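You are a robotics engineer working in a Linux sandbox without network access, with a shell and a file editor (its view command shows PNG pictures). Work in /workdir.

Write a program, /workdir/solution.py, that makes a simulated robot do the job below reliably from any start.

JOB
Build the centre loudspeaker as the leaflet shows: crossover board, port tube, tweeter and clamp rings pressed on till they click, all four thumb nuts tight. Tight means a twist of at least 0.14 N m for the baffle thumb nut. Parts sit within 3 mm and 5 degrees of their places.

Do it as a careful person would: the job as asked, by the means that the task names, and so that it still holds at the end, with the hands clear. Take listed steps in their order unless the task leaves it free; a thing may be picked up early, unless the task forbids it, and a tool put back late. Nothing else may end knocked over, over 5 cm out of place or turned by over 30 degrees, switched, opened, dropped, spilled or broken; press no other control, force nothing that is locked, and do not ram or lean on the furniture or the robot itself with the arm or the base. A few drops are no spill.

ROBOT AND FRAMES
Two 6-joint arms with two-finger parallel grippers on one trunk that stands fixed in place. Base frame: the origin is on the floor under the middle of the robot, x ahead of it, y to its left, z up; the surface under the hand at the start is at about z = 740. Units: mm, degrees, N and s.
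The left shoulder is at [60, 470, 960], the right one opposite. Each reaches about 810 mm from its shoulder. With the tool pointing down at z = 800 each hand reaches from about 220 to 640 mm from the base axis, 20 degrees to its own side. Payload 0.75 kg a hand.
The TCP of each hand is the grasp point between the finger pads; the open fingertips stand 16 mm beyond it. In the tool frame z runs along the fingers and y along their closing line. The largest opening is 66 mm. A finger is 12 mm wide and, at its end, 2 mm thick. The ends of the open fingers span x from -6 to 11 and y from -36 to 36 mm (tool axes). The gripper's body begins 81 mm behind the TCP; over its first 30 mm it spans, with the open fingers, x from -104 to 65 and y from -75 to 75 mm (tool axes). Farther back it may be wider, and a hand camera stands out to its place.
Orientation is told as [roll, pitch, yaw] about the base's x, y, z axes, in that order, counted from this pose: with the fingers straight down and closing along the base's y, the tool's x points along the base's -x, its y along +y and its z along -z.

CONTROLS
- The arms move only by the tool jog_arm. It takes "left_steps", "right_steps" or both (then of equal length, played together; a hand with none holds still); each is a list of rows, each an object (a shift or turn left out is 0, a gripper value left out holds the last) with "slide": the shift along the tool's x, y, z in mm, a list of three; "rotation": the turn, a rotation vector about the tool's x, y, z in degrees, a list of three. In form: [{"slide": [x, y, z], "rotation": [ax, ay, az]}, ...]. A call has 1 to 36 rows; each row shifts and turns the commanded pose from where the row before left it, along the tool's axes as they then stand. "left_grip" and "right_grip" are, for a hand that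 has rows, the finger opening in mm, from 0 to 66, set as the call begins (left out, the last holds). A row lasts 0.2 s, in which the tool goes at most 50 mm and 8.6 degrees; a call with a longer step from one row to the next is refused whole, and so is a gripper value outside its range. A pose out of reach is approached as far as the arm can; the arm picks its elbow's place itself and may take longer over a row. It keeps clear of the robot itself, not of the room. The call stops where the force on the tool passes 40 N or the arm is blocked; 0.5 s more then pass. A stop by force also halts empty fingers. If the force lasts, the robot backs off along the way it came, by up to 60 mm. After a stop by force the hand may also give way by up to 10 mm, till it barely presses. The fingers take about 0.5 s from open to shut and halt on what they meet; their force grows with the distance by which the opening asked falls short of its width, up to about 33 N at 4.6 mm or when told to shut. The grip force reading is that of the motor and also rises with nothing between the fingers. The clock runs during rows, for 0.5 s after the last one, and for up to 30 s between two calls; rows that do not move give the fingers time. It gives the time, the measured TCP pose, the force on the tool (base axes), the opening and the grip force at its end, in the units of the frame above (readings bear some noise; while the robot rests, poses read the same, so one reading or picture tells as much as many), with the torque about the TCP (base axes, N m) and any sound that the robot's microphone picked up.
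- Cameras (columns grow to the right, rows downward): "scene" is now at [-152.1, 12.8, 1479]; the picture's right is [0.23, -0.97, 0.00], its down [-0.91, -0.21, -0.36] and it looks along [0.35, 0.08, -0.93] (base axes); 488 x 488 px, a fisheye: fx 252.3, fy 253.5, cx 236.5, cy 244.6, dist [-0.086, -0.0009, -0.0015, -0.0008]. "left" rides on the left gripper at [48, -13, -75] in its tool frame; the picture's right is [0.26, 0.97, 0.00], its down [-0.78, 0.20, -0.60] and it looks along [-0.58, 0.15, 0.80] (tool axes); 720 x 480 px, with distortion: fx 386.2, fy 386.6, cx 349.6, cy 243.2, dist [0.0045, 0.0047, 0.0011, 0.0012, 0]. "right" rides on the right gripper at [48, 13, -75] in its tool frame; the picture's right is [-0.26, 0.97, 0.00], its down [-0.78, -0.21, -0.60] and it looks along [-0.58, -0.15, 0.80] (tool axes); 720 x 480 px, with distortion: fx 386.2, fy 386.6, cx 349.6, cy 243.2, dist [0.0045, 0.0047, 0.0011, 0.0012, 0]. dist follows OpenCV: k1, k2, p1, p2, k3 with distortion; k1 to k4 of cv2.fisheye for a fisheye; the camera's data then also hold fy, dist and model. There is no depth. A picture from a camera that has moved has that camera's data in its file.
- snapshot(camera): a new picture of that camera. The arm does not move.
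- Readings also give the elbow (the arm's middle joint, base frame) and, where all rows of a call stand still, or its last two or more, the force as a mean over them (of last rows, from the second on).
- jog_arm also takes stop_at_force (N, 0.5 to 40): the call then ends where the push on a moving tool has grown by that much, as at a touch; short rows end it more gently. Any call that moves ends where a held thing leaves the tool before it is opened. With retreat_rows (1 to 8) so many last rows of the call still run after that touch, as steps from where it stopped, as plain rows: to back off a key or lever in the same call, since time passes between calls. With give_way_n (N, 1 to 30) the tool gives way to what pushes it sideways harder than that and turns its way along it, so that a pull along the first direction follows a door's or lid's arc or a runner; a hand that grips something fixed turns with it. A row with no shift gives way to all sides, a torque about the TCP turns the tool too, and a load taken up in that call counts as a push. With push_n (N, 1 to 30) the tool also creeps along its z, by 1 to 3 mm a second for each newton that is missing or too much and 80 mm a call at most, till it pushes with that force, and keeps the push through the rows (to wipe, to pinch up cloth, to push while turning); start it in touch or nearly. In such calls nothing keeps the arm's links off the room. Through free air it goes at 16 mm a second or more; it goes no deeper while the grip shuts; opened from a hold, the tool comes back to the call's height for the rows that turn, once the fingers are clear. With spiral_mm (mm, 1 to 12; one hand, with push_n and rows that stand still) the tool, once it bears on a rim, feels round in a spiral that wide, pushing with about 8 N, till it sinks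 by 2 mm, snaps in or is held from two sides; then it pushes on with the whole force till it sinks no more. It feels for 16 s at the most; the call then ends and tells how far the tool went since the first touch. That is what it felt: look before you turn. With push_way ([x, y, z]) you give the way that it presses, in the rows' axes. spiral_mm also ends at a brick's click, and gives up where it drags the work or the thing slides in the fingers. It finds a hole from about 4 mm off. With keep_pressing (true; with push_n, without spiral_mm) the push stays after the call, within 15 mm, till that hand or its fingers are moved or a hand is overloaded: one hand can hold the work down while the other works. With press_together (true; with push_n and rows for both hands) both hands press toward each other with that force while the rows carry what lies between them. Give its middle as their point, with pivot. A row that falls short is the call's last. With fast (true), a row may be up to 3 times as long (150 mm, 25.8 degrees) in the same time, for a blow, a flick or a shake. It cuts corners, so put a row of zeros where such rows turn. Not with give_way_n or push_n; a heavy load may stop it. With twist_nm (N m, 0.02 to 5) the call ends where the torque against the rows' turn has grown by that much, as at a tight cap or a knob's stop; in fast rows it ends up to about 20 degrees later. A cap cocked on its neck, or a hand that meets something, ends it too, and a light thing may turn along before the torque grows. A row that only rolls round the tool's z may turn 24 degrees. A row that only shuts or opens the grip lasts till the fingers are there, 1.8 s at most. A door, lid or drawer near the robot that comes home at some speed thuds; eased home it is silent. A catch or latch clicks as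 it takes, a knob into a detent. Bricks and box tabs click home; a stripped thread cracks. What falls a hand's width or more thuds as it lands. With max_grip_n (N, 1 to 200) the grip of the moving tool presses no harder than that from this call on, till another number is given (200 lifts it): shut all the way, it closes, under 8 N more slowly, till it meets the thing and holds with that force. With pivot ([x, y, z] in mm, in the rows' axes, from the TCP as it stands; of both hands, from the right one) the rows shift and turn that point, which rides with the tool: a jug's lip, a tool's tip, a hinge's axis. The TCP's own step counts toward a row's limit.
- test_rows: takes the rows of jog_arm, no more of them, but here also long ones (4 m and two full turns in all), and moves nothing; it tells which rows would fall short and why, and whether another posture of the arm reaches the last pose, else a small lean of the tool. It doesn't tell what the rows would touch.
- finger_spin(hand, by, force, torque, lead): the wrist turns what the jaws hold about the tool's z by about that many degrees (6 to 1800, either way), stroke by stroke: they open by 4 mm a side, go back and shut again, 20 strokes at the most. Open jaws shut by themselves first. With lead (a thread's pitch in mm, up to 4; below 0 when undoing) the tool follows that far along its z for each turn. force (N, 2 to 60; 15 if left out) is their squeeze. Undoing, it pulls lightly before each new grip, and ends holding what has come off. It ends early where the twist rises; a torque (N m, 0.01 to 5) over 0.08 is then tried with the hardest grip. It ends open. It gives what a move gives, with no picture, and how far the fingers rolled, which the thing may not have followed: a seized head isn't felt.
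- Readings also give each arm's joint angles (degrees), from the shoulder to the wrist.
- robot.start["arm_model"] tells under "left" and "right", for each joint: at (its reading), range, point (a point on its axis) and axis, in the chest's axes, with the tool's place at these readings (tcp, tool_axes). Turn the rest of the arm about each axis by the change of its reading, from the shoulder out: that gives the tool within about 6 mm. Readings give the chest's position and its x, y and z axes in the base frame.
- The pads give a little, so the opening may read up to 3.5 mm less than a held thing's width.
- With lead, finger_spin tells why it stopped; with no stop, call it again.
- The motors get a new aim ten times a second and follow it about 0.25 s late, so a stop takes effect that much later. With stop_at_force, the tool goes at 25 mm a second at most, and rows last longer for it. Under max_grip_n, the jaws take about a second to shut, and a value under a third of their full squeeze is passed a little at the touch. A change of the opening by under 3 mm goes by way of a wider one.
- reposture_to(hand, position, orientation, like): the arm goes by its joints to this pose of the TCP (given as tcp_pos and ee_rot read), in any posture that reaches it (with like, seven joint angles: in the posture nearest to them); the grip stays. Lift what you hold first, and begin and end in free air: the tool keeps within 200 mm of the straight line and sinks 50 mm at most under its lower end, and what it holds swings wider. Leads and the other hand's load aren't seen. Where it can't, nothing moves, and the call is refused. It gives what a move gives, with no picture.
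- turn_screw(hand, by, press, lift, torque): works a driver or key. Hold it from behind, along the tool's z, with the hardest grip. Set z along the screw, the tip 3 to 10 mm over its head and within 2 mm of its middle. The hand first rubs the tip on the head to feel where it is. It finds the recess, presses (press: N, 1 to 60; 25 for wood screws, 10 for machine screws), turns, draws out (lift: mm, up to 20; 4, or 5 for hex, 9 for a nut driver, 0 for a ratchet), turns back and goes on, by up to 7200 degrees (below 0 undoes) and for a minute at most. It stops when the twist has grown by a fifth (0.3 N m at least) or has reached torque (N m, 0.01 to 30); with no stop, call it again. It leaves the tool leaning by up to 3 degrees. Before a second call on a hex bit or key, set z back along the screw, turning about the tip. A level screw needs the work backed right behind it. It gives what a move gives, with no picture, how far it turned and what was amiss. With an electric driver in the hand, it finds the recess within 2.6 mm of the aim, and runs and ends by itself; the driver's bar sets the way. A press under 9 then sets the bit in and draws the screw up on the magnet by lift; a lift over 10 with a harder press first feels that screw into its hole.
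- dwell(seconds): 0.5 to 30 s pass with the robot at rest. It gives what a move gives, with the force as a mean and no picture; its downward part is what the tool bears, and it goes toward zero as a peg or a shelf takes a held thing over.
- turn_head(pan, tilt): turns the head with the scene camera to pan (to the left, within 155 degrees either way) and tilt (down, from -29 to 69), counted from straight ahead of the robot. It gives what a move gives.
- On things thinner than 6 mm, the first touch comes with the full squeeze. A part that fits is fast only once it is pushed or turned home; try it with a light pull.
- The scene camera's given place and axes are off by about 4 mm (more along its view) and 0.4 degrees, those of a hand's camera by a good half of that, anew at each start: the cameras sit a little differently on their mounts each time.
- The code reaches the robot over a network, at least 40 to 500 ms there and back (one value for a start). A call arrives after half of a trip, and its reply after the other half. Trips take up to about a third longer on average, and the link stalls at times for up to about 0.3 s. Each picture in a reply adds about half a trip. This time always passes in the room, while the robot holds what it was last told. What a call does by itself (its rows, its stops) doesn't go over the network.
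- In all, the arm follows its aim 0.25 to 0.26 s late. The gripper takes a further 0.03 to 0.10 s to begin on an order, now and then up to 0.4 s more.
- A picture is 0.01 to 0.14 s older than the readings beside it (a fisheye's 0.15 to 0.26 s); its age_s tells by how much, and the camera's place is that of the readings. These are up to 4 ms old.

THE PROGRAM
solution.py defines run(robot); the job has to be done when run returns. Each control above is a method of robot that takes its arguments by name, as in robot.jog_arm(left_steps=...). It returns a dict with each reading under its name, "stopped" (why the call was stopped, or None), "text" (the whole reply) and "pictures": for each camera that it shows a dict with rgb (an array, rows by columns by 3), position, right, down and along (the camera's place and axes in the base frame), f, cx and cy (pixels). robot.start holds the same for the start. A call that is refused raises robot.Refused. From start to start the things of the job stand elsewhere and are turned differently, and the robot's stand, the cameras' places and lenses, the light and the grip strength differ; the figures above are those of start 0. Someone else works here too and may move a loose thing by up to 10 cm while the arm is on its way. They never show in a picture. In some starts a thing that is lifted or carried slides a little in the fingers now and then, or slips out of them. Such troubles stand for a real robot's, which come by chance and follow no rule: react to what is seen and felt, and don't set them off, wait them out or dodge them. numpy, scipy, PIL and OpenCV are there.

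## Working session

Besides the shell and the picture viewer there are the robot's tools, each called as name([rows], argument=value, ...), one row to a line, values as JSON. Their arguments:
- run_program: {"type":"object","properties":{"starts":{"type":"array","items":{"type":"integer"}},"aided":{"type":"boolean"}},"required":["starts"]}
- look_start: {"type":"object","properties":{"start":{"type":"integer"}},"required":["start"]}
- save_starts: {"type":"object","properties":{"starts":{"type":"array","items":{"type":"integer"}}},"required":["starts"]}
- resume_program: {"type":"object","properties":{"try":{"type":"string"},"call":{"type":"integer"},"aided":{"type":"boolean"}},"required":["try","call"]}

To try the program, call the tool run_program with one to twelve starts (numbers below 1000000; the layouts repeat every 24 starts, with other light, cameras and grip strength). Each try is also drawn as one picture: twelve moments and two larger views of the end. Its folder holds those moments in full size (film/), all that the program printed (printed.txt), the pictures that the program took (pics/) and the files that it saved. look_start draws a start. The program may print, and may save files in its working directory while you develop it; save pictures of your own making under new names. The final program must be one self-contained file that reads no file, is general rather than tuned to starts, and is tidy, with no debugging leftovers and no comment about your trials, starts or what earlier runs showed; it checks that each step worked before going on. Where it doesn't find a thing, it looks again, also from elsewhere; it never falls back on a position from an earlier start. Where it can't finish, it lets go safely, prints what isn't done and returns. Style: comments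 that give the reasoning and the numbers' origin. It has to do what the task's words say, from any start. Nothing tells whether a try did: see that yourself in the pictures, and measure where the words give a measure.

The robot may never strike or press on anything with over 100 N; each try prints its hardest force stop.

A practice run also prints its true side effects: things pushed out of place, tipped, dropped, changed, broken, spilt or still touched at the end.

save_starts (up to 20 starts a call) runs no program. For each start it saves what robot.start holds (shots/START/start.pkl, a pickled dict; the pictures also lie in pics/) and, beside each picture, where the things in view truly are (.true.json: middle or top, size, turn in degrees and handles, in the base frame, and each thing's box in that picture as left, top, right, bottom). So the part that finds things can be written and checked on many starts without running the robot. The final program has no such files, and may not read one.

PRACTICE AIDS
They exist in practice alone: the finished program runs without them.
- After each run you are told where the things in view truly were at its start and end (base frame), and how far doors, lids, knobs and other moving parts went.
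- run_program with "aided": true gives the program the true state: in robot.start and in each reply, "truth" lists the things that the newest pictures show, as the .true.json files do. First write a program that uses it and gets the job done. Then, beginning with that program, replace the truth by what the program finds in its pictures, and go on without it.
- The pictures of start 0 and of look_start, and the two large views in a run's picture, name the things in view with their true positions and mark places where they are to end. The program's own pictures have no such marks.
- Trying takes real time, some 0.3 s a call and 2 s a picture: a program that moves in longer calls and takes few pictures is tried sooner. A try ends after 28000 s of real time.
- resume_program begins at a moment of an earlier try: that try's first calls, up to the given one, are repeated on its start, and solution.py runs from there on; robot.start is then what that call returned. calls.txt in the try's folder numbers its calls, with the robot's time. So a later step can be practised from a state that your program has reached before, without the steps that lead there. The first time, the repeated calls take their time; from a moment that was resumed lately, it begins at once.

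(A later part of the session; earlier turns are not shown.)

```bash
cd /workdir; cat src/f_parts.py src/k_bench.py
```

```text
# ----------------------------------------------------------------------------
# The things of the job, each with its origin in the middle of its underside.
# The sizes are measured from calibrated hand-camera pictures of the parts.
# ----------------------------------------------------------------------------

TABLE = 740.0
RIM = 74.9  # the height of the cabinet's walls
FLOOR = 9.5  # and that of its floor
STUDS = grid((-134.2, 134.2), (-44.1, 44.1))
STUD_TOP = 96.0
FRONT = RIM + 9.0  # the height of the baffle's face
# The baffle's openings along its middle: x and radius.
PORT_HOLE, TWEETER_HOLE = (-104.1, 13.15), (14.0, 16.15)
WOOFER_HOLES = (-46.0, 23.6), (74.0, 23.6)
TRAY_FLOOR = 6.0
BAFFLE_POSTS = 18.0  # the height at which the baffle lies in its tray
NESTS = (85, 78, 22), (85, -10, 22), (85, -88, 16.5), (-5, -88, 19.5)


def cabinet_shape():
    """The open cabinet; its x points away from the terminals."""
    shape = Shape(4.0)
    shape.rectangle((-145, 145), (-54.9, 54.9), RIM, step=8)
    shape.rectangle((-136.4, 136.4), (-46.25, 46.25), RIM, step=6)
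    shape.box((-145, 145), (-55, 55), (0, FLOOR))
    shape.box((-157, -145), (-18, 18), (24, 36))  # terminals
    for sign in (-1, 1):
        shape.box((-145, 145), (sign * 46.25, sign * 54.9), (0, RIM))
        shape.box((sign * 136.4, sign * 145), (-54.9, 54.9), (0, RIM))
        for x in (-83.1, -67.0):  # rails
            shape.box((x - 3.1, x + 3.1), (sign * 42, sign * 46.25), (10, 71), DARK)
        for x in (5, 55):  # posts
            shape.circle((x, sign * 20, 14.4), 4.5, PALE)
    for x in (-58.5, -11.5, 71.5, 118.5):  # ribs
        shape.box((x - 2.2, x + 2.2), (-46.25, 46.25), (10, 13.9), DARK)
    for stud in STUDS:
        shape.cone(stud, (RIM + 6, STUD_TOP - 1.5), 2.9, ANY)
        shape.circle((*stud, STUD_TOP), 2.1, facing=1)
        signs = np.r_[np.sign(stud), 1]
        inner, outer = signs * (125.3, 35.25, RIM), signs * (136.4, 46.25, 0)
        shape.box(*zip(inner, outer))  # corner block
        shape.line(inner, (outer[0], inner[1], RIM), -signs * EY)
        shape.line(inner, (inner[0], outer[1], RIM), -signs * EX)
    return shape


def rim_shape():
    """The cabinet as the head sees it: a bright rim round shaded walls."""
    shape = Shape(8.0)
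    shape.rectangle((-136, 136), (-46, 46), RIM, DARK)
    shape.rectangle((-145, 145), (-55, 55), RIM, LIGHT)
    shape.rectangle((-145, 145), (-55, 55), 0, DARK)
    shape.box((-145, 145), (-55, 55), (0, RIM - 1))
    return shape


def tray_shape(x, y, nests=()):
    shape = Shape(8.0)
    for *centre, radius in nests:
        shape.cone(centre, (TRAY_FLOOR, 13), radius)
    shape.rectangle((-x, x), (-y, y), 8, GREY)
    shape.box((-x, x), (-y, y), (0, TRAY_FLOOR))
    for sign in (-1, 1):
        shape.box((sign * (x - 3), sign * x), (-y, y), (0, 8))
        shape.box((-x, x), (sign * (y - 3), sign * y), (0, 8))
    return shape


def edge_shape():
    """The bench's front edge, against the darker floor."""
    shape = Shape(10.0)
    shape.line((0, -300, 0), (0, 300, 0), -EX, LIGHT)
    return shape


def leaflet_shape():
    """The leaflet on its stand, leaning back along x from its bottom edge."""
    shape = Shape(10.0)
    corners = [(0, -210, 3), (0, 210, 3), (120, 210, 262), (120, -210, 262)]
    for n, outward in enumerate((-EZ, EY, EZ, -EY)):
        shape.line(corners[n], corners[(n + 1) % 4], outward, PALE)
    for part in np.arange(10) / 10:
        shape.box((120 * part + 13, 190), (-209, 209), (0, 262 * part + 26))
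    return shape


def baffle_shape(top):
    """A plate with the baffle's holes: the baffle, or the cabinet under it."""
    shape = Shape(2.0)
    shape.box((-145, 145), (-55, 55), (0, top), DARK, 6)
    for x, radius in (PORT_HOLE, TWEETER_HOLE, *WOOFER_HOLES):
        shape.circle((x, 0, top), radius)
    for stud in STUDS:
        if top == FRONT:
            shape.cone(stud, (FRONT + 1, STUD_TOP - 1.5), 2.9, ANY)
            shape.circle((*stud, STUD_TOP), 2.1, facing=1)
        else:
            shape.circle((*stud, top), 3.5)
    return shape


def board_shape():
    shape = Shape(2.0)
    shape.box((-31.1, 31.1), (-26.1, 26.1), (0, 1.4), GREEN, 3)
    for hole in ((25, 20), (25, -20), (-25, -20)):
        shape.circle((*hole, 1.4), 2.4, np.negative(GREEN))
    shape.cone((-4, -4), (1.4, 22), 13.5)  # coil
    shape.circle((-4, -4, 22), 14.05, PALE)
    shape.box((19.2, 27), (-11, 11), (1.4, 8.7))  # resistor
    shape.rectangle((19.2, 27), (-11, 11), 8.7, PALE)
    shape.box((-16, 8), (15, 24), (1.4, 10.5))  # capacitor
    return shape


def brace_shape():
    """A frame round a window, with its corners cut off."""
    shape = Shape(2.5)
    shape.rectangle((-4, 4), (-42, 42), 64)
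    for sign in (-1, 1):
        post, bar = sign * 26.4, 32 + sign * 16.5
        shape.box((-4, 4), (post, sign * 45.5), (3.5, 60.5))
        shape.box((-4, 4), (-42, 42), (bar, 32 + sign * 32))
        for x in (-4, 4):
            shape.line((x, sign * 45.5, 8), (x, sign * 45.5, 60.5),
                       (np.sign(x), sign, 0), corner=True)
            shape.line((x, post, 15.5), (x, post, 48.5), -sign * EY)
            shape.line((x, -post, bar), (x, post, bar), -sign * EZ)
    return shape


def pad_shape():
    shape = Shape(3.0)
    shape.box((-19.8, 19.8), (-43.9, 43.9), (0.5, 21.6), ANY, 8)
    shape.rectangle((-19.8, 19.8), (-43.9, 43.9), 21.6)
    return shape


def round_shape(drums, circles=()):
    """A turned part: drums (heights, radii, colour), circles (z, radius, colour)."""
    shape = Shape(min(2.0, np.max(drums[-1][1]) / 8))
    for drum in drums:
        shape.drum(*drum)
    for z, radius, colour in circles:
        shape.circle((0, 0, z), radius, colour)
    return shape


def hollow_shape(drums, circles, depth):
    """A turned part whose top lets one see that far into it."""
    shape = round_shape(drums, circles)
    centre, (low, high), radii = shape.cones.pop()
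    shape.cone(centre, (low, high - depth), radii)
    return shape


class Kind:
    """A sort of part: how it looks, how it is taken and where it belongs.

    paint    bounds on brightness, green over red and blue over red, each as a
             multiple of the bench's wood, that hold at the points of face
    grip     where the fingertips close on it, and width its thickness there
    seats    its places in the cabinet's frame
    entry    how far above its seat it first meets the rim that guides it
    crown    the radius at which its top is pressed, if it is a part that clicks
    period   the turn about z after which it looks the same; 0 if it is round
    tips     the turns about y by which it can lie tipped over
    """

    def __init__(self, name, shape, grip, width, seats, entry, crown=None, period=0,
                 body=None, paint=((0, 9),) * 3, face=None, flat_sided=False, tips=()):
        self.name, self.shape, self.body = name, shape, body or shape
        self.grip, self.width = np.array(grip, float), width
        self.seats, self.entry, self.crown = [shift(*seat) for seat in seats], entry, crown
        self.period, self.flat_sided, self.tips = period, flat_sided, tips
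        self.top = self.body.bounds[1][2]
        self.size = np.ptp(self.body.bounds, axis=0).max()
        self.paint = np.array(paint, float).T
        self.face = np.array([grip] if face is None else face, float)


def round_kind(name, drums, circles, depth=0.0, **rest):
    return Kind(name, hollow_shape(drums, circles, depth), body=round_shape(drums),
                width=2 * drums[-1][1], **rest)


def around(radius, z, step=60):
    return [apply(rz(angle), (radius, 0, z)) for angle in range(0, 360, step)]


CABINET = cabinet_shape()
CLOSED_CABINET = baffle_shape(FRONT)
BOARD = Kind("crossover board", board_shape(), grip=(-4, -4, 12.5), width=27.5,
             seats=[(30, 0, 14.4)], entry=4.5, crown=9, period=360,
             paint=((0.3, 1.1), (1.27, 9), (0, 9)),
             face=[(-26, -8, 1), (-26, 18, 1), (15, 19, 1), (15, -20, 1), (-12, -23, 1)])
BRACE = Kind("window brace", brace_shape(), grip=(0, 0, 52), width=8,
             seats=[(-75, 0, FLOOR)], entry=65, period=180, flat_sided=True,
             paint=((0.3, 1.2), (0, 1), (0, 0.97)), face=grid([0], span(-38, 38, 16), [60]))
PAD = Kind("felt pad", pad_shape(), grip=(0, 0, 11), width=40,
           seats=[(-35, 0, FLOOR), (95, 0, FLOOR)], entry=65, period=180, flat_sided=True,
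           paint=((0.5, 1.15), (1.07, 1.26), (1.3, 9)),
           face=grid((-11, 11), (-32, 0, 32), [22]))
# The baffle is taken by the web between two openings, near its middle.
BAFFLE = Kind("baffle", baffle_shape(9.0), grip=(-12.25, 0, -3), width=22.5,
              seats=[(0, 0, RIM)], entry=STUD_TOP - RIM, period=360, flat_sided=True)
NUT = round_kind(
    "thumb nut", [((0, 4.7), 7.0, ANY), ((4.7, 13.5), 10.0, ANY)],
    [(0, 3.8, DULL), (14, 3.8, DULL), (14, 9.5, ANY)], grip=(0, 0, 3.5),
    seats=[(*stud, FRONT) for stud in STUDS[[0, 3, 1, 2]]], entry=STUD_TOP - FRONT,
    tips=(53, 90, 180))
TWEETER = round_kind(
    "tweeter", [((1, 14), 15.3, DARK), ((14, 24.7), 19.3, ANY)],
    [(24.9, 14.0, ANY), (21, 9.4, DARK)], 5, grip=(0, 0, 13),
    seats=[(TWEETER_HOLE[0], 0, FRONT - 16)], entry=16, crown=16.5,
    paint=((0, 0.65), (0, 1.3), (1.15, 9)), face=around(4, 22), tips=(72, 180))
TUBE = round_kind(
    "port tube", [((1.5, 46), 12.5, DARK), ((46, 54), 17.0, DARK)],
    [(54, 11.0, DARK)], grip=(0, 0, 42),
    seats=[(PORT_HOLE[0], 0, FRONT - 46)], entry=46, crown=14,
    paint=((0, 0.65), (0, 1.3), (1.15, 9)), face=around(10, 50), tips=(85, 180))
WOOFER = round_kind(
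    "woofer", [((0, 16), 15.9, ANY), ((16, 34), (15.5, 23), DARK), ((34, 42), 27.0, DARK)],
    [(39.7, 19.5, YELLOW)], 3, grip=(0, 0, 32),
    seats=[(x, 0, FRONT - 34) for x, _ in WOOFER_HOLES], entry=34,
    paint=((0.5, 9), (0.88, 9), (0, 0.8)), face=around(13, 37), tips=(72, 180))
RING = round_kind(
    "clamp ring", [((0, 12), 29.7, ANY)], [(12, 23.75, DARK)], grip=(0, 0, 3),
    seats=[(x, 0, FRONT) for x, _ in WOOFER_HOLES], entry=8, crown=26.7,
    paint=((0.9, 9), (0, 9), (1.15, 9)), face=around(26.5, 12), tips=(90, 180))
KINDS = BOARD, BRACE, PAD, BAFFLE, NUT, TWEETER, TUBE, WOOFER, RING  # the leaflet's order


# ----------------------------------------------------------------------------
# Getting to know the bench: the large things, the arms' errors, the parts.
# ----------------------------------------------------------------------------


class Bench:
    def __init__(self, robot):
        self.robot = robot
        self.world = World()
        self.calibration = Calibration({
            side: inv(read_pose(side, robot.start))
            @ View(robot.start["pictures"][side]).given for side in SIDES})
        self.arms = [Arm(robot, side, self.calibration, self.world) for side in SIDES]
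        self.cabinet = None
        self.head_error = np.eye(4)  # takes what the head sees to where the hands see it
        self.views = []  # pictures that still show the loose parts as they lie
        self.dice = np.random.default_rng(1)  # so that no two searches are alike
        self.busy = None  # the arm that is not parked

    def use(self, arm):
        """Make room for an arm."""
        if self.busy not in (None, arm):
            self.busy.park()
        self.busy = arm
        return arm

    def head_view(self, pan=0, tilt=48):
        self.use(None)
        self.robot.turn_head(pan=pan, tilt=tilt)
        self.robot.dwell(seconds=0.5)
        return View(self.robot.snapshot(camera="scene")["pictures"]["scene"])

    def find_large_things(self):
        for arm in self.arms:
            arm.find_fingers([View(self.robot.start["pictures"][arm.side])])
            arm.park()
        wanted = {
            "cabinet": (rim_shape(), (300, 700), (-300, 400), (-90, 85)),
            "driver tray": (tray_shape(135, 125, NESTS), (350, 650), (-550, 0),
                            (-25, 25)),
            "panel tray": (tray_shape(150, 140), (350, 650), (150, 650), (-25, 25)),
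            "leaflet": (leaflet_shape(), (550, 900), (-250, 400), (-25, 25)),
            "front edge": (edge_shape(), (170, 390), (0, 0), (-5, 5))}
        found = {}
        for pan, tilt in ((0, 48), (15, 40), (-15, 56)):
            view = self.head_view(pan, tilt)
            for name in wanted.keys() - found.keys():
                shape, *region = wanted[name]
                fit = view.scan(shape, TABLE, *region)
                if fit.good(0.45):
                    found[name] = Thing(name, shape, fit.pose)
            if len(found) == len(wanted):
                break
        else:
            raise Trouble(f"not to be seen: {', '.join(wanted.keys() - found.keys())}")
        self.world.edge = found.pop("front edge").pose
        self.world.things = [found[name] for name in wanted if name in found]
        self.world.trays = [found["driver tray"], found["panel tray"]]
        x, y = found["panel tray"].pose[:2, 3]
        self.world.things.append(Part(BAFFLE, view.scan(
            BAFFLE.shape, TABLE + BAFFLE_POSTS, (x - 60, x + 60), (y - 120, y + 120),
            (-25, 25)).pose))
        self.cabinet = self.world.cabinet = found["cabinet"]
        self.cabinet.shape = CABINET

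    def cabinet_vantages(self, arm):
        """Poses that show much of the cabinet, high enough for any error."""
        poses = []
        for x, yaw, tilt, distance in grid((-70, 0, 70), span(-140, 140, 35),
                                           (-10, 15, 40), (230, 300)):
            pose = arm.facing(apply(self.cabinet.pose, (x, 0, 40)), yaw, tilt,
                              distance, (350, 180))
            eye = apply(inv(self.cabinet.pose) @ pose, arm.mount[:3, 3])
            if (arm.reaches(pose, REACH - 15) and abs(eye[1]) < 0.6 * eye[2]
                    and arm.points(pose)[:, 2].min() > CRUISE
                    and self.world.clearance(arm.points(pose), within=50) >= 50):
                poses.append(pose)
        return poses

    def calibrate(self):
        """Look at the cabinet from the poses that tell most about each arm."""
        seen_by_head = self.cabinet.pose
        landmark = None
        for arm in self.arms:
            self.use(arm)
            poses, views = self.cabinet_vantages(arm), []

            def news(pose):
                """What a picture from a pose would tell, less the way there."""
                joints = inverse(arm.side, pose)
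                doubt = self.calibration.spread(arm.side, joints,
                                                self.cabinet.pose[:3, 3])
                return (np.linalg.slogdet(doubt + covariance(3 * SIGHTING_SPREAD))[1]
                        * bool(views) - np.abs(joints - arm.joints).max() / 300)

            for _ in range(min(14, len(poses))):
                arm.travel(poses.pop(int(np.argmax([news(pose) for pose in poses]))))
                view = arm.look()
                doubt = self.calibration.spread(arm.side, arm.joints,
                                                self.cabinet.pose[:3, 3])
                # The head cannot tell the cabinet's two ends apart.
                turns, own = ((0, 180), 8) if landmark is None else ((0,), 2)
                doubt += covariance((own, own, 2, 0.5, 0.5, 1))
                fits = sorted((view.locate(CABINET, self.cabinet.pose @ rz(turn),
                                           doubt, tries=6) for turn in turns),
                              key=lambda fit: -fit.share)
                if not fits[0].good(0.62, 120) or any(
                        fit.share > fits[0].share - 0.08 for fit in fits[1:]):
                    continue
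                if landmark is None:
                    if fits[0].pose[:3, 0] @ seen_by_head[:3, 0] < 0:
                        seen_by_head = seen_by_head @ rz(180)
                    landmark = self.calibration.new_landmark(seen_by_head)
                self.calibration.add(landmark, view, fits[0])
                self.cabinet.pose = self.calibration.landmarks[landmark]
                views.append(view)
                if len(views) == 8:
                    break
            if len(views) < 4:
                raise Trouble(f"the {arm.side} hand does not make out the cabinet")
            arm.find_fingers(views)
            arm.sample.wood = wood_in(views)
            for view in views:
                view.wood = arm.sample.wood
            self.views += views
        for view in self.views:
            view.camera = self.calibration.camera(view.side, view.joints)
        # What the head saw is off by as much as it was for the cabinet.
        self.head_error = shift(*(self.cabinet.pose - seen_by_head)[:3, 3])
        self.world.edge = self.head_error @ self.world.edge
        for thing in self.world.things:
            if thing is not self.cabinet:
                thing.pose = self.head_error @ thing.pose

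    def survey(self, points, targets, ranges, need, most):
        """Pictures that together show points in as much detail as is needed.

        The hands face some of the targets from one of the ranges, no lower
        than clears all that may stand on the bench, and take most pictures at
        the most. Straight from above, heights do not show and brass glares.
        """
        options = []
        for arm, target, distance, yaw, tilt in itertools.product(
                self.arms, targets, ranges, span(-150, 150, 50), (-20, 0, 20, 42)):
            pose = arm.facing(target, yaw + self.dice.uniform(-20, 20),
                              tilt + self.dice.uniform(-8, 8), distance)
            height = (pose @ arm.mount)[2, 3] - target[2]
            if height < 0.95 * distance and arm.reaches(pose, REACH - 10):
                hand = arm.points(pose)
                if (hand[:, 2].min() > TABLE + min(distance / 3, 120)
                        and self.world.clearance(hand) > 25):
                    options.append((arm, pose, arm.preview(pose).detail(
                        points, self.world.cover())))
        lack, chosen = np.full(len(points), need), []
        while options and len(chosen) < most:
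            # No one picture counts for more than half of what a point needs.
            gains = [np.minimum(np.minimum(detail, need / 2), lack) for *_, detail in options]
            best = np.argmax([gain.sum() * (1.3 if option[0] is self.busy else 1)
                              for gain, option in zip(gains, options)])
            if gains[best].mean() < 0.008 * need:
                break
            lack -= gains[best]
            chosen.append(options.pop(best)[:2])
        views = []
        while chosen:
            arm, pose = chosen.pop(int(np.argmin([
                np.abs(inverse(arm.side, pose) - arm.joints).max() + 999 * (arm is not self.busy)
                for arm, pose in chosen])))
            self.use(arm).travel(pose, grip=OPEN)
            views.append(arm.look())
        return views

    def look_closely(self, point, size, most=2):
        """Some pictures from near by of a thing of that size."""
        points = point + grid(*[(-size / 2, 0, size / 2)] * 2, [0])
        return self.survey(points, [point], np.add((150, 185, 230), size / 2), 3.0 * most, most)

    def sight(self, kind, cells, tips=(0,), by_colour=True):
        """Add the missing parts of a kind that are seen in some cells."""
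        checked = []
        for fit in self.world.sightings(kind, self.views, cells, tips, by_colour):
            if len(self.world.parts(kind)) == len(kind.seats) or not fit.good(0.4):
                break
            middle = Part(kind, fit.pose).middle
            if (any(norm(middle - other) < 20 for other in checked)
                    or any(part.distance(middle[None]) < 2 for part in self.world.parts())):
                continue
            checked.append(middle)
            # Other things reach shares of about 0.65 from afar.
            if fit.share < 0.78 or any(tips):
                self.views += self.look_closely(middle, kind.size)
                close = self.world.sightings(kind, self.views, self.world.ground([middle]),
                                             {0, *tips}, by_colour)
                print('  close', kind.name, middle.round(), '%.2f' % fit.share, [(round(c.share, 2), round(tilt_of(c.pose))) for c in close[:3]], N())  #DBG
                if not close or not close[0].good(0.62):
                    continue
                fit = close[0]
            self.world.things.append(Part(kind, fit.pose))

    def sight_nuts(self, cells):
        """Add the missing nuts that are seen in some cells."""
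        def likeness(found):
            overlap, pose = found
            return overlap + 0.5 * fit_in_all(self.views, NUT.shape, pose, leeway(NUT, pose, 1),
                                              self.world.cover(), 2).share

        spots = [(max(overlap for overlap, _ in self.world.nuts_at(self.views, spot)), spot)
                 for spot in self.world.brass_spots(self.views, cells)]
        # Nuts overlap their brass by over 0.8, other things by 0.7 at the most.
        for overlap, spot in sorted(spots, key=lambda found: -found[0]):
            if NUT not in self.missing() or overlap < 0.66:
                break
            if all(part.distance(spot[None]) > 3 for part in self.world.parts()):
                self.views += self.look_closely(spot, NUT.size)
                print('  close nut', spot.round(), '%.2f' % overlap, ['%.2f+%.2f' % (f[0], 2 * (likeness(f) - f[0])) for f in self.world.nuts_at(self.views, spot)], N())  #DBG
                overlap, pose = max(self.world.nuts_at(self.views, spot), key=likeness)
                if overlap > 0.76:
                    self.world.things.append(Part(NUT, pose))

    def find_parts(self):
        """Look all over the bench until every loose part is found."""
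        cells = self.world.cells()
        baffle, = self.world.parts(BAFFLE)
        for attempt in range(3):
            self.views += self.survey(cells + 10 * EZ, cells[attempt::5], [330], 1.7, 14)
            for tray in self.world.trays:
                fit = fit_in_all(self.views, tray.shape, tray.pose,
                                 (5, 5, 0.1, 0.01, 0.01, 1), self.world.cover())
                tray.pose = fit.pose if fit.good(0.4) else tray.pose
            baffle.pose = max((fit_in_all(self.views, baffle.shape, baffle.pose @ rz(turn),
                                          (10, 8, 0.5, 0.1, 0.1, 2)) for turn in (0, 180)),
                              key=lambda fit: fit.share).pose
            self.sight_missing(cells, by_colour=attempt < 2)
            if not self.missing():
                return

    def sight_missing(self, cells, by_colour=True):
        for tipped in (False, True):
            for kind in self.missing():
                if kind is not NUT and (kind.tips or not tipped):
                    self.sight(kind, cells, kind.tips if tipped else (0,), by_colour)
        if NUT in self.missing():
            self.sight_nuts(cells)

    def find_again(self, part):
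        """Forget where a part was, and look for it ever farther round there."""
        self.world.things.remove(part)
        count = len(self.world.parts(part.kind))
        self.views = []
        for radius in (130, 260):
            cells = self.world.cells(part.middle, radius)
            self.views += self.survey(cells + 10 * EZ, cells[::len(cells) // 15 + 1],
                                      [280], 2.0, 7)
            self.sight_missing(cells)
            if len(self.world.parts(part.kind)) > count:
                return

    def recheck(self, parts):
        """See that some loose parts still lie where they were last seen."""
        middles = np.array([part.middle for part in parts])
        tops = np.array([part.middle + EZ * (part.kind.top / 2 + 6) for part in parts])
        views = self.survey(tops, middles, [290], 2.0, 5) if parts else []
        for part in parts:
            cover = self.world.cover(part)
            if any(view.detail(part.middle[None], cover)[0] > 0.7 for view in views):
                fit = fit_in_all(views, part.kind.shape, part.pose,
                                 leeway(part.kind, part.pose, 2), cover)
                print('  recheck', part.name, '%.2f' % fit.share, fit.count)  #DBG
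                if not fit.good(0.45, 10):
                    raise Lost(part, "has been moved")

    def missing(self):
        return [kind for kind in KINDS if len(self.world.parts(kind)) < len(kind.seats)]
```

```bash
cd /workdir; cat src/m_cabinet.py src/e_gripper.py harness.py; cat sum.sh lg.sh pr.py
```

```text
# ----------------------------------------------------------------------------
# Drawing the cabinet near. The nuts can only be spun with the hand upright,
# and the cabinet often stands too far back for that.
# ----------------------------------------------------------------------------

UPRIGHT_REACH = 560.0  # from the shoulder, seen from above, at the studs' height
FOOTPRINT = np.array([(x, y, 0) for x in span(-145, 145, 37) for y in (-55, 55)]
                     + [(x, y, 0) for x in (-145, 145) for y in (-27, 0, 27)], float)
OUTLINE = Shape()
OUTLINE.box((-157, 145), (-55, 55), (0, 1))


def slide_length(change):
    """How far the cabinet's ends go in a change of its place."""
    return norm(change[..., :2]) + 145 * np.abs(np.radians(wrap(change[..., 2])))


class Workplace(Handling):
    def move_cabinet(self, pose):
        """Note a new pose of the cabinet, and so of all that is fitted to it."""
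        self.cabinet.pose = pose
        for part in self.world.fitted():
            part.pose = pose @ part.seat

    def find_cabinet(self, view, aside=1.5):
        """Bring the cabinet's pose up to date; None if too little of it shows."""
        closed = self.world.fitted(BAFFLE)
        fits = []
        for spread, few in ((aside, 35), (4 * aside, 60)):
            fit = view.locate(CLOSED_CABINET if closed else CABINET,
                              levelled(self.cabinet.pose, TABLE),
                              (spread, spread, 0.4, 0.1, 0.1, spread / 3),
                              self.world.cover(self.cabinet, *closed))
            print('  cab %.2f' % fit.share, fit.count, difference(fit.pose, self.cabinet.pose)[[0, 1, 2, 5]].round(1))  #DBG
            if fit.good(0.55, 60) or fit.good(0.8, few):
                self.move_cabinet(fit.pose)
                return fit
            fits.append(fit)
        if fits[0].tried > 60 and fits[0].share < 0.3:
            raise Lost(self.cabinet, "is no longer where it stood")
        return None

    def find_again(self, thing):
        if thing is not self.cabinet:
            super().find_again(thing)
            return
        shape = CLOSED_CABINET if self.world.fitted(BAFFLE) else rim_shape()
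        region = place_of(thing.pose)[:, None] + np.outer((120, 120, 40), (-1, 1))
        fit = self.head_view().scan(shape, TABLE, *region)
        if fit.good(0.4):
            self.move_cabinet(self.head_error @ fit.pose)

    def strain(self, places):
        """A cost of how hard the job is to reach with the cabinet at places."""
        def cost(distance, limit):
            return ((np.maximum(distance - limit + 45, 0) / 30) ** 2
                    + np.maximum(distance - limit, 0)).sum(-1)

        # The hand may lean a little for all but the nuts. The baffle and the
        # brace have to go in by the hand that takes them from their tray.
        own = distances(self.world.parts(BAFFLE)[0].middle).argmin()
        return (cost(distances(placed(places, STUDS)).min(0), UPRIGHT_REACH)
                + cost(distances(placed(places, [(-75, 0), (-6, 0)]))[own],
                       UPRIGHT_REACH + 25)
                + cost(distances(placed(places, [(-35, 0), (26, 0), (95, 0)])).min(0),
                       UPRIGHT_REACH + 20))

    def room_round(self, places, fixed):
        """How far the cabinet would be from some things and the bench's edge."""
        points = placed(places, FOOTPRINT)
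        return np.min([thing.outside(points) for thing in fixed]
                      + [self.world.inboard(points) + 8], axis=(0, 2))

    def in_the_way(self, places, parts):
        """For each place, which of some parts the cabinet would come too near."""
        places = np.vstack([place_of(self.cabinet.pose), places])
        points = placed(places, grid(span(-152, 140, 25), span(-50, 50, 25)))
        room = np.array([norm((points - part.middle)[..., :2]).min(1)
                         - norm(part.shape.samples[:, :2]).max()
                         for part in parts]).reshape(-1, len(places)).T
        return room[1:] < np.minimum(room[0] - 2, 20)

    def plan_slide(self, movable):
        """The places through which to slide the cabinet to the best one."""
        fixed = [thing for thing in self.world.things if thing is not self.cabinet
                 and thing not in movable and thing.seat is None]
        start = place_of(self.cabinet.pose)
        places = start + grid(np.arange(-300, 31, 6), np.arange(-200, 201, 8),
                              np.arange(-120, 121, 6))
        least = min(12.0, self.room_round(start[None], fixed)[0] - 1)
        room = batched(lambda some: self.room_round(some, fixed), places)
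        places, room = places[room >= least], room[room >= least]
        costs = (batched(self.strain, places) + np.abs(places - start)[:, 2] / 20
                 + np.minimum(slide_length(places - start) / 20, 2)
                 + np.maximum(12 - room, 0) / 4)
        order = np.argsort(costs)[:600]
        places, costs = places[order], costs[order]
        costs += 0.7 * np.any([self.in_the_way(start + share * (places - start), movable)
                               for share in (0.33, 0.67, 1)], axis=0).sum(1)
        for goal in places[np.argsort(costs)]:
            count = int(slide_length(goal - start) // 10) + 1
            shares = np.linspace(0, 1, count + 1)[:, None]
            for bulge in sorted(grid((0, 25, 50), span(-60, 60, 15), [0]), key=norm):
                path = start + shares * (goal - start) + np.sin(np.pi * shares) * bulge
                if self.room_round(path, fixed).min() >= least - 3:
                    return path
        return start[None]

    def wall_grasp(self, path):
        """A grasp on a wall, and through how many of the places it can go."""
        way = apply(inv(pose_of(path[0])), pose_of(path[min(8, len(path) - 1)])[:3, 3])
        walls = [(x, y, 0) for x in (-108, -45, -20, 0, 25, 50, 75, 100) for y in (-50.6, 50.6)]
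        walls += [(x, 0, 90) for x in (-140.7, 140.7)]
        options = []
        for arm, (x, y, yaw), turn, lean in itertools.product(
                self.arms, walls, (0, 180), (0, 12, -12, 24, -24, 34)):
            grasp = shift(x, y, RIM - 16) @ rz(yaw + turn) @ ry(lean) @ DOWN @ shift(*-TIP)
            tools = list(itertools.takewhile(
                lambda tool: arm.reaches(tool, REACH - 8),
                (pose_of(place) @ grasp for place in path)))
            if len(tools) > 1:
                # The fingers bear least twist on the line of the pull.
                twist = abs(np.cross((x, y, 0), unit(way))[2]) + 0.3 * np.hypot(x, y)
                options.append((twist / 25 + abs(lean) / 15 + 8 * (1 - len(tools) / len(path))
                                + max(map(arm.effort, tools)) / 2, arm, tools))
        for _, arm, tools in sorted(options, key=lambda option: option[0]):
            if min(self.world.clearance(arm.points(tool, 36, 8.0), (self.cabinet,))
                   for tool in tools) > 0:
                return arm, tools[0], len(tools)
        raise Trouble("no hand gets hold of the cabinet")

    def slide(self, path):
        """Grip a wall and slide the cabinet along as much of a path as can be."""
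        arm, tool, count = self.wall_grasp(path)
        hold = inv(tool) @ pose_of(path[0])
        self.use(arm).travel(arm.backed(tool, 45), grip=36)
        self.find_cabinet(arm.look())
        arm.creep(self.cabinet.pose @ inv(hold), (20, 5, 0), -tool[:3, 2])
        arm.grip(0)
        self.views = []
        try:
            for places in np.array_split(path[1:count], count // 5 + 1):
                hold = inv(arm.pose()) @ self.cabinet.pose
                reply = arm.glide(pose_of(places[-1]) @ inv(hold), 5, touching=True, rest=1)
                self.cabinet.pose = levelled(arm.pose() @ hold, TABLE)
                if not self.find_cabinet(arm.look(), 4) or reply["stopped"]:
                    break
        finally:
            arm.ease()
            self.let_go(arm, 36, 45)

    def measure_cabinet(self, views=2):
        """Find the cabinet afresh with both hands, which refines their calibration."""
        landmark = None
        for arm in sorted(self.arms, key=lambda arm: arm is not self.busy):
            poses = self.cabinet_vantages(arm)
            for n in self.dice.permutation(len(poses))[:views]:
                self.use(arm).travel(poses[n], grip=OPEN)
                view = arm.look()
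                fit = self.find_cabinet(view, 3)
                if fit:
                    if landmark is None:
                        landmark = self.calibration.new_landmark(levelled(fit.pose, TABLE))
                    self.calibration.add(landmark, view, fit)
        if landmark is None:
            raise Trouble("the cabinet is not where it should be")

    def clear_way(self, path, parts):
        """Carry parts out of the cabinet's way; returns those that stay in it."""
        waiting = list(itertools.compress(parts, self.in_the_way(path[1:], parts).any(0)))
        ghosts = [Thing("way", OUTLINE, pose_of(place)) for place in path[::-3]]
        self.world.things += ghosts
        try:
            for _ in range(2):
                for part in sorted(waiting, key=lambda part: -part.kind.size):
                    seats = placed(path[-1:], [seat[:2, 3] for seat in part.kind.seats])[0]
                    seat = seats[norm(seats - part.middle).argmin()]
                    if self.move_aside(part, near(list(SIDES)[distances(seat).argmin()])):
                        waiting.remove(part)
        finally:
            self.world.things = [thing for thing in self.world.things if thing not in ghosts]
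        return waiting

    def draw_near(self):
        """Clear the way and slide the cabinet to where all of it is in reach."""
        movable = [part for part in self.world.loose() if part.kind not in (BAFFLE, BRACE)]
        while True:
            path = self.plan_slide(movable)
            if slide_length(path[-1] - path[0]) < 1:
                return
            stuck = self.clear_way(path, movable)
            if not stuck:
                break
            movable = [part for part in movable if part not in stuck]
        # Someone may have put a part up to 100 mm nearer to the way meanwhile.
        way = placed(path, FOOTPRINT)
        self.recheck([part for part in movable
                      if norm((way - part.middle)[..., :2]).min() < 100 + part.kind.size / 2])
        for _ in range(5):
            path = path[slide_length(path - place_of(self.cabinet.pose)).argmin():]
            if len(path) < 2:
                break
            path[0] = place_of(self.cabinet.pose)
            self.slide(path)
        self.measure_cabinet()


# ----------------------------------------------------------------------------
# The gripper, in the tool's frame. A finger's y counts from its pad; the
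# figures are triangulated from its outline in the hand cameras.
# ----------------------------------------------------------------------------

OPEN = 66.0
EMPTY = 3.0  # the 8 mm brace is the thinnest part, and the pads give by 3.5 mm
TIP = np.array([3.8, 0.0, 15.7])  # the middle of the fingers' 10 mm wide ends
# The four long edges of a finger's blade, each from its tip to its root:
# inside far from the camera, inside near it, outside near and outside far.
BLADE = np.array([[(-1.3, 0.0, 15.7), (-23.1, 6.0, -45.0)],
                  [(8.9, 0.0, 15.7), (19.5, 6.0, -45.0)],
                  [(8.6, 2.1, 15.7), (20.7, 28.7, -45.0)],
                  [(-1.3, 2.1, 15.7), (-23.1, 28.7, -45.0)]])
KNUCKLE = np.array([(16.6 + 11.4 * np.cos(angle), y, 11.4 * np.sin(angle) - 50.9)
                    for angle in np.radians(range(-60, 150, 10)) for y in (6.5, 25.2)]
                   + [(x, y, -68.0) for x in (-20.0, 22.0) for y in (6.5, 25.2)])


def on_fingers(points, gap):
    """Points of one finger, placed on each of the two."""
    return [(points + EY * gap / 2) * (1, sign, 1) for sign in (-1, 1)]


def finger_shape(gap):
    """The edges that outline the open fingers, as a hand camera sees them."""
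    shape = Shape(1.0)
    for sign, blade in zip((-1, 1), on_fingers(BLADE, gap)):
        for edge, outward in ((0, -sign * EY), (2, EX + sign * EY)):
            shape.line(blade[edge, 0], blade[edge].mean(0), outward, DARK)
        shape.line(blade[0, 0], blade[1, 0], -sign * EY, DARK, 0.4)
    return shape


def clear_of_fingers(view, mount, gap):
    """The pixels that the fingers leave free, less a margin for blur."""
    hidden = np.zeros(view.free.shape, np.uint8)
    for solid in on_fingers(BLADE.reshape(-1, 3), gap) + on_fingers(KNUCKLE, gap):
        corners = view.pixels(apply(inv(mount), solid)).round().astype(np.int32)
        cv2.fillConvexPoly(hidden, cv2.convexHull(corners), 1)
    return cv2.dilate(hidden, np.ones((9, 9), np.uint8)) == 0


@functools.lru_cache(maxsize=None)
def gripper_points(side, gap, margin):
    """Points all over the gripper, grown by a margin except beyond its tips."""
    rings = BLADE[:, 0] + np.linspace(0, 1, 12)[:, None, None] ** 1.4 * (
        BLADE[:, 1] - BLADE[:, 0])
    finger = np.vstack([(rings + part * (np.roll(rings, 1, 1) - rings)).reshape(-1, 3)
                        for part in (0, 1 / 3, 2 / 3)] + [KNUCKLE[::5]])
    points = on_fingers(finger, gap)
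    eye = -13 * SIDES[side]
    # The slide rail, the hand camera, the bracket opposite it, and the wrist.
    for xs, ys, zs, step in (((-25, 25), (-75, 75), (-110, -70), 13),
                             ((25, 66), (eye - 11, eye + 11), (-92, -66), 12),
                             ((-104, -30), (-25, 25), (-150, -92), 20),
                             ((-35, 35), (-40, 40), (-230, -110), 35)):
        box = grid(*(span(*ends, step) for ends in (xs, ys, zs)))
        points.append(box[((box == box[0]) | (box == box[-1])).any(1)])
    points = np.vstack(points)
    return points + margin * (unit(points * (1, 1, 0)) + EZ * (points[:, 2:] < -40))


# ---- development harness (not part of the final program) ----
import pickle as _pk, io as _io, sys as _sys, time as _time, traceback as _tb, contextlib as _cl, base64 as _b64, zlib as _zl, os as _os
np.set_printoptions(suppress=True,linewidth=200,precision=2)
class Rec:
    def __init__(s,robot):
        s._r=robot;s.start=robot.start;s.Refused=robot.Refused;s.log=[('start',{},s._slim(robot.start))];s.truth=[];s._t(robot.start)
    def _slim(s,r):
        r=dict(r);r['pictures']={k:{**p,'rgb':None} for k,p in r.get('pictures',{}).items()};return r
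    def _t(s,r):
        if r.get('truth'): s.truth=r['truth']
    def __getattr__(s,n):
        f=getattr(s._r,n)
        def call(**kw):
            try: r=f(**kw)
            except s.Refused as e: s.log.append((n,kw,{'refused':str(e)}));print('REFUSED',e);raise
            s.log.append((n,kw,s._slim(r)));s._t(r)
            if r.get('stopped') or r.get('heard'): print('  [%d] %s stopped=%s heard=%s'%(len(s.log)-1,n,str(r.get('stopped'))[:110],r.get('heard')))
            return r
        return call
def N(): return len(REC.log)-1
_BLANK=np.zeros((480,720,3),np.uint8)
class _P(_pk.Pickler):
    def persistent_id(s,o):
        if isinstance(o,Rec): return 'ROBOT'
        if isinstance(o,np.ndarray) and o.ndim==3 and o.size>5e5: return '_BLANK'
        return _NAMED.get(id(o))
class _U(_pk.Unpickler):
    def persistent_load(s,k): return REC if k=='ROBOT' else globals()[k]
def checkpoint(obj,name):
    global _NAMED
    _NAMED={id(v):k for k,v in globals().items() if not k.startswith('_') and k!='REC' and ((isinstance(v,type) and v.__module__==Rec.__module__) or (k.isupper() and type(v).__module__==Rec.__module__))}
    b=_io.BytesIO();_P(b).dump(obj);CHECK.append((name,N(),b.getvalue()));print('== checkpoint',name,'call',N(),'real %.0f'%(_time.time()-_T0))
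def restore():
    b=_U(_io.BytesIO(_zl.decompress(_b64.b64decode(STATE)))).load() if STATE else None
    for p in b.world.parts() if b else (): p.shape=p.kind.body
    return b
CHECK=[];FITS=[]
def _spy(name):
    f=getattr(View,name);depth=_spy.depth
    def g(s,shape,*a,**k):
        depth[0]+=1
        try: r=f(s,shape,*a,**k)
        finally: depth[0]-=1
        if not depth[0] and hasattr(s,'_n'):
            px=s.project(apply(r.pose,s.visible(shape,r.pose,k.get('cover',a[2] if len(a)>2 and name!='scan' else ()))[:,:3]));FITS.append((s._n,px[s.sees(px)].astype(np.float16),r.share,r.count,r.pose))
        return r
    setattr(View,name,g)
_spy.depth=[0]
for _n in ('fit','locate','scan'): _spy(_n)
_vi=View.__init__
def _vinit(s,*a,**k): _vi(s,*a,**k);s._n=N()
View.__init__=_vinit
LOOKS=[];_al=Arm.look
def _look(s):
    v=_al(s);LOOKS.append(dict(n=N(),camera=v.camera,mount=s.mount,gap=s.gap,side=s.side));return v
Arm.look=_look
def run(robot):
    global REC,_T0
    cv2.setNumThreads(1)
    REC=Rec(robot);_T0=_time.time();fake=getattr(robot,'fake',0)==1
    try:
        with (_cl.nullcontext() if fake else _cl.redirect_stdout(open('out.txt','w',buffering=1))):
            try: body(REC)
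            except Exception: print(_tb.format_exc())
            import resource;print('END calls',N(),'MB',resource.getrusage(0).ru_maxrss//1024,'real %.0f cpu %.0f'%(_time.time()-_T0,_time.process_time()))
    finally:
        if not fake: _pk.dump(dict(log=REC.log,check=CHECK,fits=FITS,looks=LOOKS,moves=MOVES),open('log.pkl','wb'))
TRUE={}
def _t(s,r):
    if r.get('truth'):
        s.truth=r['truth']
        for t in r['truth']:
            if 'centre' in t:
                L=TRUE.setdefault(t['name'],[]);L[:]=[o for o in L if norm(np.subtract(o['centre'],t['centre']))>8]+[t]
Rec._t=_t
def report(b):
    for p in b.world.parts():
        T=[t for n,L in TRUE.items() if p.name in n and (p.kind is not BAFFLE or 'front' in n) for t in L]
        t=min(T,key=lambda t:norm(t['centre']-p.middle),default=None)
        print('  %-16s'%p.name,p.middle.round(),'tilt %.0f'%tilt_of(p.pose),t and ('err',(p.middle-t['centre']).round(1),t['tilt'],p.kind.period and round(wrap(heading(p.pose[:,0])-t['yaw'],p.kind.period),1)))
def rel(b,name):
    T=REC.truth;c=[t for t in T if 'cabinet' in t['name']] or TRUE['speaker cabinet'][-1:]
    C=flat_pose(*c[0]['centre'][:2],740,c[0]['yaw'])@shift(6,0,0)
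    print('  TRUE',name,[(apply(inv(C),t['centre']).round(1).tolist(),np.subtract(t['foot_top_z'],740).tolist(),t['tilt'],round(wrap(t['yaw']-c[0]['yaw']))) for t in T if name in t['name'] and abs(apply(inv(C),t['centre'])[1])<60 and abs(apply(inv(C),t['centre'])[0])<150])
MOVES=[];_af=Arm.follow;_aj=Arm.jog
def _jog(s,aims,*a,**k):
    s._sent=aims[-1].copy() if len(aims) else None;return _aj(s,aims,*a,**k)
def _follow(s,path,*a,**k):
    m=dict(side=s.side,q0=s.joints.copy(),a0=s.aim.copy(),goal=path[-1].copy(),rows=len(path),k=k,load=s.load and s.load.name);r=_af(s,path,*a,**k)
    m.update(n=N(),sent=s._sent,q=s.joints.copy(),f=r[s.side+'_force'],m=r[s.side+'_moment']);MOVES.append(m);return r
Arm.follow=_follow;Arm.jog=_jog
for d in /workdir/runs/$1_*; do echo "## $d"; grep -E "^Trying|^  at|^DONE|^END|Error|Stuck|Trouble|REFUSED|heard=[a-z]*(pop|thud|crack)|force on the tool|blocked" $d/out.txt | cut -c1-150 | tr '\n' '|' | sed 's/Trying again: //g; s/|  at/ @/g' | cut -c1-${2:-1200}; echo; grep STEP $d/out.txt | tail -1; done
# lg.sh RUN FROM TO [filter-out]
sed -n "/$2/,/$3/p" /workdir/runs/$1/out.txt | grep -vE "${4:-^$}" | sed 's/  */ /g; s/\[ /[/g; s/ \]/]/g; s/np.float64//g; s/-0\. /0 /g; s/0\. /0 /g; s/jog_arm stopped=//' | cut -c1-170
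import glob,sys,re
for f in sorted(glob.glob(f'runs/{sys.argv[1]}_*/out.txt')):
    t=open(f).read();print(f[14:-8],'carry',t.count('carry '),' '.join('%s%d'%(b.split('\n')[0].split()[-2][:3],b.count('  over ')) for b in t.split('STEP ')[1:]))
```

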